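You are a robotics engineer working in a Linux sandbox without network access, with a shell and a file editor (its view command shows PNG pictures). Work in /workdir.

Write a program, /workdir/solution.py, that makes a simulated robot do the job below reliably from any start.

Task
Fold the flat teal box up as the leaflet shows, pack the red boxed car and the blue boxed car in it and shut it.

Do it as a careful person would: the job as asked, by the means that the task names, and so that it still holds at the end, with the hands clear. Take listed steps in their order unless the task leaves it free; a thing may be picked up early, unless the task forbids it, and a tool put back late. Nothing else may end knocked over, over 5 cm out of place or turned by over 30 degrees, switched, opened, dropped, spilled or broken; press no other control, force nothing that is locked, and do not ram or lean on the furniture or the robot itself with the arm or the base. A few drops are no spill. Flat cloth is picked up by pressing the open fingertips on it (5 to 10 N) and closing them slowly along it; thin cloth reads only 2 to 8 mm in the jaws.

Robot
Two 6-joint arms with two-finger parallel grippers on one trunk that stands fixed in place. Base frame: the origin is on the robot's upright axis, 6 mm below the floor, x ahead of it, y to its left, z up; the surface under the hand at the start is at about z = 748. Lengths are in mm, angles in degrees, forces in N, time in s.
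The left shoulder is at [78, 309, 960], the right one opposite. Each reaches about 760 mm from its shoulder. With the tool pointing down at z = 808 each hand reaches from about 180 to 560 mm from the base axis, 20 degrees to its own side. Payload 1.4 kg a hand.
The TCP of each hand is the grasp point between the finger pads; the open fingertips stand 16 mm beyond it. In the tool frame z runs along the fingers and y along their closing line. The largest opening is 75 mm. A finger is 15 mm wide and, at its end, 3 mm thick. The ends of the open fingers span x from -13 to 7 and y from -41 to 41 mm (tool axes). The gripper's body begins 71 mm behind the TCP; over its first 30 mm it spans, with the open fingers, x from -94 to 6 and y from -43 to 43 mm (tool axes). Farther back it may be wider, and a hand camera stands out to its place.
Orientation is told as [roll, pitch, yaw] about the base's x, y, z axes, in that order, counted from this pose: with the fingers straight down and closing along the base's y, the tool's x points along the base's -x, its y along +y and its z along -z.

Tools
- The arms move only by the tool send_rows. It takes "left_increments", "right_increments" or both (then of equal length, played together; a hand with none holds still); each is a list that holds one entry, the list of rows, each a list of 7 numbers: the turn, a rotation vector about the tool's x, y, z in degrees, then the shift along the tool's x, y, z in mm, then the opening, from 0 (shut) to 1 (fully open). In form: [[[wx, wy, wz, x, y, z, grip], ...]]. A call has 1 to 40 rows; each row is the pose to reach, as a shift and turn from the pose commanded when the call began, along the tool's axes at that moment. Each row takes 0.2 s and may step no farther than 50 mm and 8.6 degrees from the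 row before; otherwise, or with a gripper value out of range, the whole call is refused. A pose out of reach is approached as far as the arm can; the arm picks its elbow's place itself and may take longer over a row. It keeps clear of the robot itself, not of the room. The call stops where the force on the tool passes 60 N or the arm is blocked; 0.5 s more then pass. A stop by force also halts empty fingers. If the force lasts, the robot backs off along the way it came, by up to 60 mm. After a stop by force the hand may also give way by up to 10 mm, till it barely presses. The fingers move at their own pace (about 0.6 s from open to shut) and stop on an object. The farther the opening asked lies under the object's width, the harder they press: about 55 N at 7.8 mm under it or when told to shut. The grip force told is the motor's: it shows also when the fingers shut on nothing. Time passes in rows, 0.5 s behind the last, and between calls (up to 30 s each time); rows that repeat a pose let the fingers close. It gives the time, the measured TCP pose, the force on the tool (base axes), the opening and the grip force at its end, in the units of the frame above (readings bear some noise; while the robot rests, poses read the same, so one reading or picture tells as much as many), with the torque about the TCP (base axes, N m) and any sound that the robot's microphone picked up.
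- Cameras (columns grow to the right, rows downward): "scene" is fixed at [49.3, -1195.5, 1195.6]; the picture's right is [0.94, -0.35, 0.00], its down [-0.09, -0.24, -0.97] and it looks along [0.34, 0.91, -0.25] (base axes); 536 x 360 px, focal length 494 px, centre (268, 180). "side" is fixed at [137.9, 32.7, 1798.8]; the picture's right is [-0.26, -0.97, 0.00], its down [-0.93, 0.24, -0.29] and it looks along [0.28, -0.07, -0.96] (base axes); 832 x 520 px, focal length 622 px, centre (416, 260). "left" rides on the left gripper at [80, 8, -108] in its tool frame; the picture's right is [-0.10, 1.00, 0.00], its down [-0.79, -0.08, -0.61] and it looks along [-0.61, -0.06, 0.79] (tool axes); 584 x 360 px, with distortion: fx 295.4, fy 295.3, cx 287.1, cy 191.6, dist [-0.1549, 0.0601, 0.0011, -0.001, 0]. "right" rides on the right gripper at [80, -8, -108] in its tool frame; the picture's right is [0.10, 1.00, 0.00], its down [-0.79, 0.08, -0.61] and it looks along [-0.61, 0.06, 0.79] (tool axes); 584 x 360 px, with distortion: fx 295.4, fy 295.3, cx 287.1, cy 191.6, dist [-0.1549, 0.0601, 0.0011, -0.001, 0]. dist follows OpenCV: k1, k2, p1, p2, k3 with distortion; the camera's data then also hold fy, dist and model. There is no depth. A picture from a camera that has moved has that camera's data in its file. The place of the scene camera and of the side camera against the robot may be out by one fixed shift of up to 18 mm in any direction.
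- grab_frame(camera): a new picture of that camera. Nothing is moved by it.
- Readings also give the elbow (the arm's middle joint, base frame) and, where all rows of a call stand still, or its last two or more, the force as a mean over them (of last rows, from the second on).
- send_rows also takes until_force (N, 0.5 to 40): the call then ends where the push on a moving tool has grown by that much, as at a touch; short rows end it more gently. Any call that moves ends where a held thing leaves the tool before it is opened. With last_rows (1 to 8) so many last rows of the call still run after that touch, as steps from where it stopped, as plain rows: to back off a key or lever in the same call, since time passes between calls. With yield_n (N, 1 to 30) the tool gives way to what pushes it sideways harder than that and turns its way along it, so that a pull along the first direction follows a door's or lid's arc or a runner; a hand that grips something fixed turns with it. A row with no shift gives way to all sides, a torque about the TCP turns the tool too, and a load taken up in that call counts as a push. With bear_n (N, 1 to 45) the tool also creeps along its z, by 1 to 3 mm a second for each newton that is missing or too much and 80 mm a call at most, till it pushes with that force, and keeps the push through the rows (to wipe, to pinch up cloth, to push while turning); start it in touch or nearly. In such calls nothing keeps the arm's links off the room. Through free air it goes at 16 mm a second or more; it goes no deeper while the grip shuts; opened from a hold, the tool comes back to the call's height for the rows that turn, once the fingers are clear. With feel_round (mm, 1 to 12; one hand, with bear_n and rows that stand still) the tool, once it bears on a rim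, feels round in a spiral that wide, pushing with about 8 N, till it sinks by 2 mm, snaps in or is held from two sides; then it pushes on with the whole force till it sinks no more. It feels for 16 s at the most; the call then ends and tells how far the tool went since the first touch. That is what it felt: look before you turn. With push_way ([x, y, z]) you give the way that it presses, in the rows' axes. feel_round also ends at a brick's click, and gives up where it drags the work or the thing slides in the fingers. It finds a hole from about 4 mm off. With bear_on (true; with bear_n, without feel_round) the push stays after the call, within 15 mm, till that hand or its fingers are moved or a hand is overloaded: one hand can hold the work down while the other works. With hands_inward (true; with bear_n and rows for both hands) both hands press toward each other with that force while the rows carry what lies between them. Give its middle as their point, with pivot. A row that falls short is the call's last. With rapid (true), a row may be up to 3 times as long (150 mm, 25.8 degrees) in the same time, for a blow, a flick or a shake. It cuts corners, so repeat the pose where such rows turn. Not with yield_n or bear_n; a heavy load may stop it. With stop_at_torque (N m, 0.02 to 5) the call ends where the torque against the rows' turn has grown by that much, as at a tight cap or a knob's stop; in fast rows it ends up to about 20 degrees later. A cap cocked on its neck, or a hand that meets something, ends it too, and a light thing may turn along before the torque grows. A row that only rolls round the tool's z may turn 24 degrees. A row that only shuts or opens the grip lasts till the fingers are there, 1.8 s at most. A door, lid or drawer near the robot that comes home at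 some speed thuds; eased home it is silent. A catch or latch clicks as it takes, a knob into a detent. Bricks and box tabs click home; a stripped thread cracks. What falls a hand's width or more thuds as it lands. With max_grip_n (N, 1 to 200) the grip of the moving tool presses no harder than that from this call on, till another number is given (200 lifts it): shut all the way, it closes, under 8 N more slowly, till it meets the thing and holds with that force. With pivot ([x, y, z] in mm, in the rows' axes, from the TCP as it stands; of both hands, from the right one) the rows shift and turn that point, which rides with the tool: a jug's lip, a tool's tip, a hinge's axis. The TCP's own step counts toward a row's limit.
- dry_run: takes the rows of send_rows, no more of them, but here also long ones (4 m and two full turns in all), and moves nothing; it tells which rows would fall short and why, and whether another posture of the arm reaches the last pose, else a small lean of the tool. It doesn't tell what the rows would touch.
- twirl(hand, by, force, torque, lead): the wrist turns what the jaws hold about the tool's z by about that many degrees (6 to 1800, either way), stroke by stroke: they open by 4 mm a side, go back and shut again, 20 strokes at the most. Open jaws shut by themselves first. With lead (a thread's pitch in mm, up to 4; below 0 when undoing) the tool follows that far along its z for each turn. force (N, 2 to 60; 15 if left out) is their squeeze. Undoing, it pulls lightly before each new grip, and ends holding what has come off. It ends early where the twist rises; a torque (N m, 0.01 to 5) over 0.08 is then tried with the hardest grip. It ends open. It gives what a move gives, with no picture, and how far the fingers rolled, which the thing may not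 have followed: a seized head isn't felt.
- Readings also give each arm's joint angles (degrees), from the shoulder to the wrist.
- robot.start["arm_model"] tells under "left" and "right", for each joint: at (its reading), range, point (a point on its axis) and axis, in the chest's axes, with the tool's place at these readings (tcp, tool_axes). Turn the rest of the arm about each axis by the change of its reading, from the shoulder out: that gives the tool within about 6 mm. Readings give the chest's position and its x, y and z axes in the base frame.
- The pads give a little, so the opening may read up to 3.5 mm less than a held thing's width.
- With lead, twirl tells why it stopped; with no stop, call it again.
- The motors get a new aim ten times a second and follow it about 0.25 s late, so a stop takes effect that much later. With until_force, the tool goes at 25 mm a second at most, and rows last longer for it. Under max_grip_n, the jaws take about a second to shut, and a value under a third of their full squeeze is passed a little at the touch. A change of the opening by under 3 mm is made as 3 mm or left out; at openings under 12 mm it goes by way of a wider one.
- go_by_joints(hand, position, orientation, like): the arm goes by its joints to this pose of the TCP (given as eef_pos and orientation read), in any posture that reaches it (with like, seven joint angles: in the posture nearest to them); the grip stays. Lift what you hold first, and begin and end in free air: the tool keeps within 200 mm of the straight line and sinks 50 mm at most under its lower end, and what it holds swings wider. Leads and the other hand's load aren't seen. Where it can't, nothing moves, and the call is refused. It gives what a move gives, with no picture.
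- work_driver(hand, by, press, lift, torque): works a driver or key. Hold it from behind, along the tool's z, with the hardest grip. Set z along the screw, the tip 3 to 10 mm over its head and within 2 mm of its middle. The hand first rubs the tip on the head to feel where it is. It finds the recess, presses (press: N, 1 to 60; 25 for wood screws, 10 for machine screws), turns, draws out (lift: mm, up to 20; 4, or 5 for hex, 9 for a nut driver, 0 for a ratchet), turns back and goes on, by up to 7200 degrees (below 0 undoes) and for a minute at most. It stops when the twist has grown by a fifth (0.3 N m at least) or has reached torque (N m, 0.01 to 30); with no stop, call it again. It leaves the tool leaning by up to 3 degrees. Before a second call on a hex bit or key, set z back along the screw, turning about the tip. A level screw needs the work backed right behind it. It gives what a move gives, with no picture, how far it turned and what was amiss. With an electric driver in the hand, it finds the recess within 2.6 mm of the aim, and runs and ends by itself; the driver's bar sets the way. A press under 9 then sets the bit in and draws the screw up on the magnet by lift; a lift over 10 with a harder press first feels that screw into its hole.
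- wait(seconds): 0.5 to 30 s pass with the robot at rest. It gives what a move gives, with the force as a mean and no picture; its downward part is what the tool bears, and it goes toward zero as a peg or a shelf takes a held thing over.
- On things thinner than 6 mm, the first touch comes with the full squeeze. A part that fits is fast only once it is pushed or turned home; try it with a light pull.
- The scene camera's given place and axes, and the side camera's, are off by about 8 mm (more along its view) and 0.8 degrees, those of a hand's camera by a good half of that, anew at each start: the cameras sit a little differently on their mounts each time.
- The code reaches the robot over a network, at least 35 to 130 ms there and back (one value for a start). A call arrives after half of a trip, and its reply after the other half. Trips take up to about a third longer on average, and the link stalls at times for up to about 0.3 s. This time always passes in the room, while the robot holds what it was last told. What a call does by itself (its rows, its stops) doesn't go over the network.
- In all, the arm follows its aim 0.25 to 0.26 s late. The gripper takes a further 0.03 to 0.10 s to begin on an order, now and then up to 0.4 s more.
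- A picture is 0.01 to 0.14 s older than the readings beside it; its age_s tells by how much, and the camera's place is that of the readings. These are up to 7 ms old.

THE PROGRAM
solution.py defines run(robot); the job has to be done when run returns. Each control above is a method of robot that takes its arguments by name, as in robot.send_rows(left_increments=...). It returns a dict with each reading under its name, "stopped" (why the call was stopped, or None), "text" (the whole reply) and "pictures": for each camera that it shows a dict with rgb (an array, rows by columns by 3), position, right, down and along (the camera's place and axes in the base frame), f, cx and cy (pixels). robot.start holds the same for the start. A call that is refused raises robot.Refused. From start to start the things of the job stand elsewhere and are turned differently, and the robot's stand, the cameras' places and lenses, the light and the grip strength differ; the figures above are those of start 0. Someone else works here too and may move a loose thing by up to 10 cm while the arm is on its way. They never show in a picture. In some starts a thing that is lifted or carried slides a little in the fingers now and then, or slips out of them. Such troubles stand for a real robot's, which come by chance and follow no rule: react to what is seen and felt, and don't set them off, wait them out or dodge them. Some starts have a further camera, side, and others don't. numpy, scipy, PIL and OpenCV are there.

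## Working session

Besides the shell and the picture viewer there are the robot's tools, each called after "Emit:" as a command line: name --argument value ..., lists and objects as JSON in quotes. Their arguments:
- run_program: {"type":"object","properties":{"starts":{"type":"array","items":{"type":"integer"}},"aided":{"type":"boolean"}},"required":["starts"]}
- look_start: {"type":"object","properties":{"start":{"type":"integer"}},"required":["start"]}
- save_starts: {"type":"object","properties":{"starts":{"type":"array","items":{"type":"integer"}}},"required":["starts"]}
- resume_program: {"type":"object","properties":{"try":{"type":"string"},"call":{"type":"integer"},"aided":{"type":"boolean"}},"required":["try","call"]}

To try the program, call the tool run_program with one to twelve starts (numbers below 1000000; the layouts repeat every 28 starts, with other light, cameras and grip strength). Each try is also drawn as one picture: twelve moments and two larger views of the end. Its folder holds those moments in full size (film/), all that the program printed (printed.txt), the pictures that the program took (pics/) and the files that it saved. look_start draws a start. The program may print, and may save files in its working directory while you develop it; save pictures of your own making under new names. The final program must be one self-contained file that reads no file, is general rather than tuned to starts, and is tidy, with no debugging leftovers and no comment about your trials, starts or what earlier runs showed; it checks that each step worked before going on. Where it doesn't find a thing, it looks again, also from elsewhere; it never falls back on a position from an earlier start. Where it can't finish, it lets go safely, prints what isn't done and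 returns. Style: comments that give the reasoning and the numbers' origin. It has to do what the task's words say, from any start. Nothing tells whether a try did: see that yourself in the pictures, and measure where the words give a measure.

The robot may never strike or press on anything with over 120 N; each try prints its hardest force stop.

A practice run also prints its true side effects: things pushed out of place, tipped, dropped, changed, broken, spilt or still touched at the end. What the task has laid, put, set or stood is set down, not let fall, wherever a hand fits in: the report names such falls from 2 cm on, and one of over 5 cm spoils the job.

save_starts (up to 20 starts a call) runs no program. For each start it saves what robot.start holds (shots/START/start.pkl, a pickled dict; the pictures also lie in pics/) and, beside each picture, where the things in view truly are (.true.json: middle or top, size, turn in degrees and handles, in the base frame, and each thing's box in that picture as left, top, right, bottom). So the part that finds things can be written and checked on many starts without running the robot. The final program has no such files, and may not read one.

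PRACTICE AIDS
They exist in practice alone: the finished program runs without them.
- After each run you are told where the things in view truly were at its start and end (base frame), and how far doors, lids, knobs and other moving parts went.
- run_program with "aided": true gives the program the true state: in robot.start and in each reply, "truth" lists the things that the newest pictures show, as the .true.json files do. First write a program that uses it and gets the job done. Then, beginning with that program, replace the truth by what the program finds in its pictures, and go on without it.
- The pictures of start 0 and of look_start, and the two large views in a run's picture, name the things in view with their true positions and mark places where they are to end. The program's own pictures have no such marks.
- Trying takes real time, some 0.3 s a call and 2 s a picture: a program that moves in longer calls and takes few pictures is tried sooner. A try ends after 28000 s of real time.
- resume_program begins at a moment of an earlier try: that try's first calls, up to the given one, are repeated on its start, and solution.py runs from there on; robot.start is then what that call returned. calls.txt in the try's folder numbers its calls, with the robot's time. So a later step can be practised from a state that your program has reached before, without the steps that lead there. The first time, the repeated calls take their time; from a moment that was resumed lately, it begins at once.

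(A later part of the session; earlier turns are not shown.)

```bash
cd /workdir && ls -la && wc -l *.py && cat solution.py
```

```text
total 18028
drwxr-xr-x  8 agent agent     4096 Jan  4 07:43 .
drwxr-xr-x 22 root  root      4096 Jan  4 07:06 ..
drwxr-xr-x  2 agent agent     4096 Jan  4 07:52 __pycache__
-rw-r--r--  1 agent agent 18316928 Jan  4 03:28 avg.npy
-rw-r--r--  1 agent agent     1268 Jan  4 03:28 avg.py
-rw-r--r--  1 agent agent      877 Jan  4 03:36 cal1.py
-rw-r--r--  1 agent agent     2440 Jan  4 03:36 cal2.py
-rw-r--r--  1 agent agent     2586 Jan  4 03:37 cal3.py
-rw-r--r--  1 agent agent     1953 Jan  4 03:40 cal4.py
-rw-r--r--  1 agent agent     8830 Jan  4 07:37 core.py
-rw-r--r--  1 agent agent     2085 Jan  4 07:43 dry.py
-rw-r--r--  1 agent agent     2522 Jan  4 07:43 geo.py
-rw-r--r--  1 agent agent      339 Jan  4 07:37 lg.py
-rw-r--r--  1 agent agent     5690 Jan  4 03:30 lib0.py
-rw-r--r--  1 agent agent      750 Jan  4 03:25 mont.py
drwxr-xr-x  2 agent agent     4096 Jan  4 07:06 pics
-rw-r--r--  1 agent agent     2142 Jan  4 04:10 plan1.py
-rw-r--r--  1 agent agent      817 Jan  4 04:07 rect.py
drwxr-xr-x 34 agent agent     4096 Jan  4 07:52 runs
drwxr-xr-x 30 agent agent     4096 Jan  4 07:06 shots
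-rw-r--r--  1 agent agent      205 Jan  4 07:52 solution.py
-rw-r--r--  1 agent agent     8533 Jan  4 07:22 st2.py
-rw-r--r--  1 agent agent     5106 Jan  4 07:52 st3.py
drwxr-xr-x  3 agent agent     4096 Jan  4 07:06 start0
-rw-r--r--  1 agent agent     3922 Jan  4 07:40 steps.py
-rw-r--r--  1 agent agent     1059 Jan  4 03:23 tab.py
-rw-r--r--  1 agent agent     2924 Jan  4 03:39 tips.py
drwxr-xr-x  2 agent agent     4096 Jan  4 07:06 v
-rw-r--r--  1 agent agent     7554 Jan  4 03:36 vis0.py
   24 avg.py
   15 cal1.py
   35 cal2.py
   38 cal3.py
   29 cal4.py
  134 core.py
   31 dry.py
   39 geo.py
    9 lg.py
   98 lib0.py
   15 mont.py
   37 plan1.py
   15 rect.py
    6 solution.py
  125 st2.py
   70 st3.py
   57 steps.py
   19 tab.py
   45 tips.py
  133 vis0.py
  974 total
import sys; sys.path.insert(0,'/workdir')
from st3 import *
def run(robot):
    b=Rig.load(robot,'/workdir/runs/031_start6/state_ears.pkl'); sync(b); dry=type(robot).__name__=='R'
    roll(b)
    roll2(b)
```

```bash
cd /workdir && cat lib0.py core.py
```

```text
import numpy as np, pickle
from scipy.spatial.transform import Rotation as Rot
R0=np.diag([-1.,1,-1])
def rpy(r,p,y): return Rot.from_euler('xyz',[r,p,y],degrees=True).as_matrix()@R0
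def torpy(R): return Rot.from_matrix(R@R0).as_euler('xyz',degrees=True)
class Bot:
    def __init__(s,robot):
        s.r=robot; s.last=robot.start; s.log=[]
        s.cmd={h:s.meas(h) for h in('left','right')}
        s.grip={h:s.last[h+'_grip_width']/75 for h in('left','right')}
    def meas(s,h): return np.array(s.last[h+'_eef_pos'],float),rpy(*s.last[h+'_orientation'])
    def rows(s,h,poses):
        p0,R0_=s.cmd[h]
        return [[*map(float,Rot.from_matrix(R0_.T@R).as_rotvec(degrees=True)),*map(float,R0_.T@(p-p0)),float(g)] for p,R,g in poses]
    def move(s,step=30,rstep=7,hold=0,kw={},**t):
        n=1
        for h,(p,R,g) in t.items():
            p0,Ra=s.cmd[h]
            n=max(n,int(np.ceil(np.linalg.norm(np.array(p)-p0)/step)),int(np.ceil(np.degrees(Rot.from_matrix(Ra.T@R).magnitude())/rstep)))
        P={}
        for h,(p,R,g) in t.items():
            p0,Ra=s.cmd[h]; w=Rot.from_matrix(Ra.T@R).as_rotvec()
            P[h]=[(p0+(np.array(p)-p0)*min(1,k/n),Ra@Rot.from_rotvec(w*min(1,k/n)).as_matrix(),g) for k in range(1,n+1+hold)]
        return s.play(P,**kw)
    def play(s,P,**kw):
        N=len(next(iter(P.values())))
        for i in range(0,N,40):
            s.last=s.r.send_rows(**{h+'_increments':[s.rows(h,q[i:i+40])] for h,q in P.items()},**kw)
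            for h,q in P.items():
                p,R,g=q[i:i+40][-1]; s.cmd[h]=(p,R); s.grip[h]=g
            s.log.append({k:v for k,v in s.last.items() if k!='pictures'})
            if s.last['stopped']: print('STOP',s.last['stopped']); break
        return s.last
    def rep(s,h,tag=''):
        p,R=s.meas(h); pc,Rc=s.cmd[h]
        print(tag,h,'t',s.last['t'],'p',p,'err',np.round(p-pc,1),'rerr',np.round(Rot.from_matrix(R@Rc.T).as_rotvec(degrees=True),1),'F',s.last[h+'_ft_force'],'w',s.last[h+'_grip_width'])
def rotv(a,deg):
    a=np.array(a,float); return Rot.from_rotvec(a/np.linalg.norm(a)*np.radians(deg)).as_matrix()
class Kin:
    def __init__(s,start,h):
        m=start['arm_model'][h]; s.idx=[0,1,3,4,5,6]
        s.at=np.array(m['at'])[s.idx]; s.rng=np.array(m['range'])[s.idx]
        s.pt=np.array(m['point'])[s.idx]+start['chest position']; ax=np.array(m['axis'])[s.idx]; s.ax=ax/np.linalg.norm(ax,axis=1)[:,None]
        s.tcp=np.array(m['tcp'])+start['chest position']; s.R=Rot.from_matrix(np.array(m['tool_axes']).T).as_matrix()
    def fk(s,q,full=False):
        R=np.eye(3);t=np.zeros(3);P=[];A=[]
        for i in range(6):
            P.append(R@s.pt[i]+t);A.append(R@s.ax[i])
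            a=s.ax[i];th=np.radians(q[i]-s.at[i]);K=np.array([[0,-a[2],a[1]],[a[2],0,-a[0]],[-a[1],a[0],0]])
            Ri=np.eye(3)+np.sin(th)*K+(1-np.cos(th))*K@K
            t=R@(s.pt[i]-Ri@s.pt[i])+t;R=R@Ri
        p=R@s.tcp+t
        return (p,R@s.R,np.array(P),np.array(A)) if full else (p,R@s.R)
    def jac(s,q):
        p,R,P,A=s.fk(q,True); return np.vstack([np.cross(A,p-P).T,A.T])
    def ik(s,p,R,q=None):
        q=np.array([0,30,90,60,90,0.]) if q is None else np.array(q,float)
        for it in range(60):
            pp,RR,P,A=s.fk(q,True)
            e=np.r_[p-pp,200*Rot.from_matrix(R@RR.T).as_rotvec()]
            if np.linalg.norm(e)<0.05: break
            J=np.vstack([np.cross(A,pp-P).T,200*A.T])
            d=np.degrees(np.linalg.solve(J.T@J+25*np.eye(6),J.T@e))
            q=q+d*min(1,20/np.abs(d).max())
        return q,np.linalg.norm(e),np.minimum(q-s.rng[:,0],s.rng[:,1]-q).min()
import cv2
def project(c,P):
    P=np.asarray(P,float)-c['position']
    z=P@c['along']; x=P@c['right']/z; y=P@c['down']/z
    if 'dist' in c:
        k1,k2,p1,p2,k3=c['dist']; r=np.minimum(x*x+y*y,3); d=1+k1*r+k2*r*r
        x,y=x*d+2*p1*x*y+p2*(r+2*x*x),y*d+p1*(r+2*y*y)+2*p2*x*y
    return np.stack([c['f']*x+c['cx'],c.get('fy',c['f'])*y+c['cy']],-1)
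def rectify(c,o,ex,ey,xr,yr,k=4,grid=10):
    X,Y=np.meshgrid(np.arange(xr[0],xr[1],1/k),np.arange(yr[0],yr[1],1/k))
    uv=project(c,np.array(o)+X[...,None]*np.array(ex)+Y[...,None]*np.array(ey)).astype(np.float32)
    im=cv2.remap(np.ascontiguousarray(c['rgb'][:,:,::-1]),uv[...,0]-.5,uv[...,1]-.5,cv2.INTER_CUBIC)
    if grid:
        o2=im.copy()
        for x in range(int(np.ceil(xr[0]/grid))*grid,xr[1],grid):
            cv2.line(o2,(int((x-xr[0])*k),0),(int((x-xr[0])*k),9999),(0,255,255) if x%50 else (0,0,255),1)
            if x%20==0: cv2.putText(im,str(x),(int((x-xr[0])*k)+1,10),0,.35,(0,255,0),1);cv2.putText(o2,str(x),(int((x-xr[0])*k)+1,10),0,.35,(0,255,0),1)
        for y in range(int(np.ceil(yr[0]/grid))*grid,yr[1],grid):
            cv2.line(o2,(0,int((y-yr[0])*k)),(9999,int((y-yr[0])*k)),(0,255,255) if y%50 else (0,0,255),1)
            if y%20==0: cv2.putText(im,str(y),(0,int((y-yr[0])*k)),0,.35,(0,255,0),1);cv2.putText(o2,str(y),(0,int((y-yr[0])*k)),0,.35,(0,255,0),1)
        im=cv2.addWeighted(im,.75,o2,.25,0)
    return im
SHORT={'left side':'LS','right side':'RS','left front ear':'LFE','right front ear':'RFE','left back ear':'LBE','right back ear':'RBE','front wall':'FW','wall top':'WT','inner wall':'IW','back wall':'BW','lid':'LID','left lid wing':'LW','right lid wing':'RW','lid flap':'FL'}
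def truth(r):
    o={}
    for t in r.get('truth',[]):
        n=t['name']
        if n=='flat teal box': o['box']=[*t['centre'],t['yaw']+90,t['tilt']]
        elif n[14:] in SHORT and abs(t['now'])>0.4: o[SHORT[n[14:]]]=t['now']
    return o
def boxframe(r):
    t=[t for t in r['truth'] if t['name']=='flat teal box'][0]
    return np.array([*t['centre'][:2],t['centre'][2]-1.5]),rotv([0,0,1],t['yaw']+90)
from vis0 import *
from tips import mount,find_tip,finger_pts,PAR
from scipy.optimize import least_squares
import os
np.set_printoptions(precision=1,suppress=True,linewidth=170)
def rv(w): return Rot.from_rotvec(w,degrees=True).as_matrix()
def unrv(R): return Rot.from_matrix(R).as_rotvec(degrees=True)
def grav(K,q):
    p,R,P,A=K.fk(q,True)
    ms=[(1.0,(P[1]+P[2])/2,1),(1.0,(P[2]+P[3])/2,2),(0.4,(P[3]+P[4])/2,3),(0.4,P[5],4),(0.8,p+R@[-40,0,-85],5)]
    return np.array([sum(A[j]@np.cross(c-P[j],[0,0,-9.81*m]) for m,c,k in ms if k>=j) for j in range(6)])/1000
QM=np.array([25,40,95,45,90,0.]); GM=np.array([0,7,4,1,0,0.])
SIG=np.r_[1.5,1.5,1.5,4,2,4, .5,1,.5,.5,.5,.2, 1e-3,.08,.1,.4,.6,.1, 4,4,4,.4,.4,.4]
TIP=np.array([0,0,16.]); KJ=np.array([80,80,80,10,10,10.])
class Hand:
    def __init__(s,start,h):
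        s.h=h; s.sg=1 if h=='left' else -1; s.K=Kin(start,h); s.x=np.zeros(24); s.q=s.K.at.copy(); s.read(start)
        s.cmd=s.raw; s.qc=s.q.copy(); s.grip=min(1,s.w/75); s.aim=s.pose(); s.W=np.zeros(6); s.bias=np.zeros(6)
    def read(s,r):
        h=s.h; s.raw=np.array(r[h+'_eef_pos'],float),rpy(*r[h+'_orientation']); s.w=r[h+'_grip_width']; s.F=np.array(r[h+'_ft_force'])
        s.q=s.K.ik(*s.raw,np.array(r[h+'_joint angles'])[s.K.idx])[0]
    def feat(s,q): return np.radians(q-QM),grav(s.K,q)-GM*np.sign(grav(s.K,QM))
    def dq(s,q,x=None,f=None):
        x=s.x if x is None else x; e,g=s.feat(q) if f is None else f
        return x[:6]+x[6:12]*e+x[12:18]*g
    def pose(s,q=None,x=None,f=None):
        q=s.q if q is None else q; return s.K.fk(q+s.dq(q,x,f))
    def mnt(s,x=None):
        x=s.x if x is None else x; Rm,pm=mount(s.h); return Rm@rv(x[21:24]),pm+x[18:21]
    def cam(s,q=None,x=None,f=None):
        p,R=s.pose(q,x,f); Rm,pm=s.mnt(x); return R@Rm,p+R@pm
    def solve(s,p,R,q0):
        qt,e,_=s.K.ik(p,R,q0+s.dq(q0)); q=qt-s.dq(qt); q=qt-s.dq(q)
        return q,e,np.minimum(q-s.K.rng[:,0],s.K.rng[:,1]-q).min()
def lerp(a,b,step,rstep):
    w=unrv(a[1].T@b[1]); n=max(1,int(np.ceil(np.linalg.norm(b[0]-a[0])/step)),int(np.ceil(np.linalg.norm(w)/rstep)),int(np.ceil(np.linalg.norm(a[3][:3]-b[3][:3])/2.5)))
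    return n,w
class Rig:
    def __init__(s,robot):
        s.r=robot; s.last=robot.start; s.H={h:Hand(robot.start,h) for h in('left','right')}; s.L=s.H['left'];s.R=s.H['right']; s.n=0; s.ang={}; s.pics=[]
        s.box={}
    def __getstate__(s): return {k:v for k,v in s.__dict__.items() if k not in('r','pics','last')}
    def save(s,name): pickle.dump(s,open(f'state_{name}.pkl','wb')); print('saved',name,'call',s.n)
    @staticmethod
    def load(robot,path):
        s=pickle.load(open(path,'rb')); s.r=robot; s.last=robot.start; s.pics=[]
        for H in s.H.values(): H.__dict__.setdefault('W',np.zeros(6)); H.__dict__.setdefault('bias',np.zeros(6))
        return s
    def play(s,P,**kw):
        N=len(next(iter(P.values())))
        for i in range(0,N,40):
            rows={};new={}
            for h,path in P.items():
                H=s.H[h]; q=H.qc; p0,Ra=H.cmd; rr=[]
                for p,R,g,W in path[i:i+40]:
                    q,e,m=H.solve(p,R,q); q=q+np.degrees(H.K.jac(q).T@W/1000/KJ)+H.bias; m=np.minimum(q-H.K.rng[:,0],H.K.rng[:,1]-q).min()
                    if e>1 or m<1: raise RuntimeError(f'reach {h} {p} {torpy(R)} {q} {e} {m}')
                    pc,Rc=H.K.fk(q); rr.append([*map(float,unrv(Ra.T@Rc)),*map(float,Ra.T@(pc-p0)),float(np.clip(g,0,1))])
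                rows[h+'_increments']=[rr]; new[h]=((pc,Rc),q,(p,R),g,W)
            if getattr(s,'chk',0): print('DRY',s.r.dry_run(**rows)['text'][:600]); s.n+=1
            s.last=s.r.send_rows(**rows,**kw); s.n+=1
            if getattr(s,'chk',0): print([k for k in s.last if k not in s.r.start],s.last['stopped'])
            for h,v in new.items(): H=s.H[h]; H.cmd,H.qc,H.aim,H.grip,H.W=v
            for H in s.H.values(): H.read(s.last)
            if 'commanded pose is now the measured' in s.last['text']:
                for h in P: H=s.H[h]; H.cmd=H.raw; H.qc=H.q.copy(); H.aim=H.pose(); H.W=np.zeros(6)
                raise RuntimeError(f'STOP {s.n} {s.last["stopped"]}')
            with open('log.pkl','ab') as f: pickle.dump({h:(H.qc,H.q,H.F,s.last[h+'_torque'],H.w,s.last['t']) for h,H in s.H.items()},f)
            note=[l for l in s.last['text'].split('\n') if l.split(':')[0] not in s.last and not l.startswith('stops so far')]
            if note: print('NOTE',s.n,note)
    def move(s,step=30,rstep=7,hold=0,kw={},**T):
        # each target: (p,R,g) or list of them
        T={h:[(*w,np.zeros(6))[:4] for w in (t if isinstance(t,list) else [t])] for h,t in T.items()}; M=max(map(len,T.values())); P={h:[] for h in T}
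        cur={h:(*s.H[h].aim,s.H[h].grip,s.H[h].W) for h in T}
        for k in range(M):
            nx={h:t[min(k,len(t)-1)] for h,t in T.items()}; n=max(lerp(cur[h],nx[h],step,rstep)[0] for h in T)
            for h in T:
                a,b=cur[h],nx[h]; w=unrv(a[1].T@b[1])
                P[h]+=[(a[0]+(b[0]-a[0])*j/n,a[1]@rv(w*j/n),a[2]+(b[2]-a[2])*j/n,a[3]+(b[3]-a[3])*j/n) for j in range(1,n+1)]
            cur=nx
        for h in T: P[h]+=[P[h][-1]]*hold
        s.play(P,**kw)
    def jaws(s,h,g,N=200):
        H=s.H[h]; s.play({h:[(*H.aim,g,H.W)]},max_grip_n=N)
        if g==0 and N==200 and H.w>2: s.play({h:[(*H.aim,g,H.W)]*3})
    def grab(s,c):
        r=s.r.grab_frame(camera=c); s.n+=1; s.tr=r; return r['pictures'][c]
    def at(s,h,uvz,R,pt=TIP,g=0,F=(0,0,0)):
        o,B=s.box[h]; R=B@R; r=R@np.array(pt,float); F=B@np.array(F,float); return (o+B@np.array(uvz,float)-r,R,g,np.r_[F,np.cross(r,F)])
    def force(s,h,pt=TIP):
        H=s.H[h]; J=H.K.jac(H.q); r=H.pose()[1]@np.array(pt,float); Jp=(J[:3]+np.cross(J[3:].T,r).T)/1000; w=1/np.array([.4,.4,.4,.1,.08,.08])
        return s.box[h][1].T@np.linalg.lstsq(Jp.T*w[:,None],w*KJ*np.radians(H.qc-H.bias-H.q),rcond=None)[0]
    def learn(s,h,k=1): H=s.H[h]; H.bias=H.bias+k*(H.qc-H.q-H.bias)
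    def rel(s,h,pt=TIP):
        o,B=s.box[h]; p,R=s.H[h].pose(); return B.T@(p+R@np.array(pt,float)-o)
    def sight(s,h,wide=False):
        H=s.H[h]; c=s.grab(h); s.ang.update({k:v for k,v in truth(s.tr).items() if k!='box'}); o,B=s.box[h]; Rw,pw=H.cam(); Rc,pc=B.T@Rw,B.T@(pw-o); m=finger_mask(c,h,H.w,8)
        if wide: Rc=coarse(c,Rc,pc,s.ang,m)
        R2,p2,inf=fit(c,Rc,pc,s.ang,m)
        return dict(h=h,c=c,q=H.q.copy(),R=R2,p=p2,A=inf['A'],n=int(np.sum(abs(inf['r'])<1)),nv=inf['nv'],f=H.feat(H.q))
    def calibrate(s,views):
        tips={}
        for h,H in s.H.items():
            C=[v['c'] for v in views if v['h']==h]; m=np.percentile(np.array([c['rgb'] for c in C]),70,axis=0)
            G=np.minimum(m.max(2),130).astype(np.float32); tips[h]=np.array([find_tip(G,C[0],h,sg)[0] for sg in(-1,1)]),C[0]
        AP=np.array([finger_pts(sg,PAR,76.4)[2:4].mean(0) for sg in(-1,1)]); o0,B0=s.box['left']; lever=np.array([0,-20,145.])
        def res(x,rep=False):
            X={'left':x[:24],'right':x[24:48]}; o=o0+x[48:51]; B=B0@rv([0,0,x[51]]); out=[]
            for v in views:
                Rw,pw=s.H[v['h']].cam(v['q'],X[v['h']],v['f']); Rc,pc=B.T@Rw,B.T@(pw-o)
                out.append(np.r_[unrv(v['R'].T@Rc)/.2,(pc+Rc@lever-v['p']-v['R']@lever)/.8])
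            if rep: return np.array(out)*np.r_[[.2]*3,[.8]*3]
            for h,H in s.H.items(): out+=[X[h]/SIG,(proj(tips[h][1],*H.mnt(X[h]),AP)-tips[h][0]).ravel()/.3]
            return np.concatenate(out)
        x=least_squares(res,np.zeros(52),max_nfev=10).x
        s.L.x,s.R.x=x[:24],x[24:48]; b=(o0+x[48:51],B0@rv([0,0,x[51]])); s.box={'left':b,'right':b}
        for H in s.H.values(): H.aim=H.pose(H.qc)
        e=res(x,True); print('cal',e.std(0).round(2),'box',b[0],unrv(b[1])[2].round(2),s.L.x[:6],s.R.x[:6],s.L.x[18:21],s.R.x[18:21])
    def survey(s):
        o,B=s.box['left']; views=[]
        park={'left':(np.array([300,280,950.]),rpy(0,-10,-20),1),'right':(np.array([300,-280,950.]),rpy(0,-10,20),1)}
        s.move(**park)
        for h,H in s.H.items():
            sg=H.sg
            for roll,pitch,yaw,z,u,v in((0,0,20,150,0,0),(25,-15,10,90,20,0),(35,10,-10,60,-20,20),(0,-30,60,70,0,0),(0,10,90,80,30,0),(-10,-5,45,60,-60,0),(15,-20,0,60,60,0)):
                R=rpy(-sg*roll,pitch,-sg*yaw); aim=o+B@[u,sg*v,0]; d=R@[-.5,0,.86]; p=aim+d/d[2]*(z+115)-R@[80,0,-108]
                q,e,m=H.solve(p,R,H.qc)
                if e>1 or m<6: print('skip',h,roll,pitch,yaw); continue
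                s.move(**{h:(p,R,1)},hold=1); views.append(s.sight(h,True))
            s.move(**{h:[(H.aim[0]*[1,1,0]+[0,0,900],rpy(0,-20,-sg*20),1),park[h]]})
        s.calibrate(views)
    def look(s,h,wide=False):
        v=s.sight(h,wide); Rw,pw=s.H[h].cam(); B=Rw@v['R'].T; o=pw-B@v['p']; o0,B0=s.box[h]
        print('look',h,v['n'],v['nv'],'d',B0.T@(o-o0),unrv(B0.T@B)); return o,B
```

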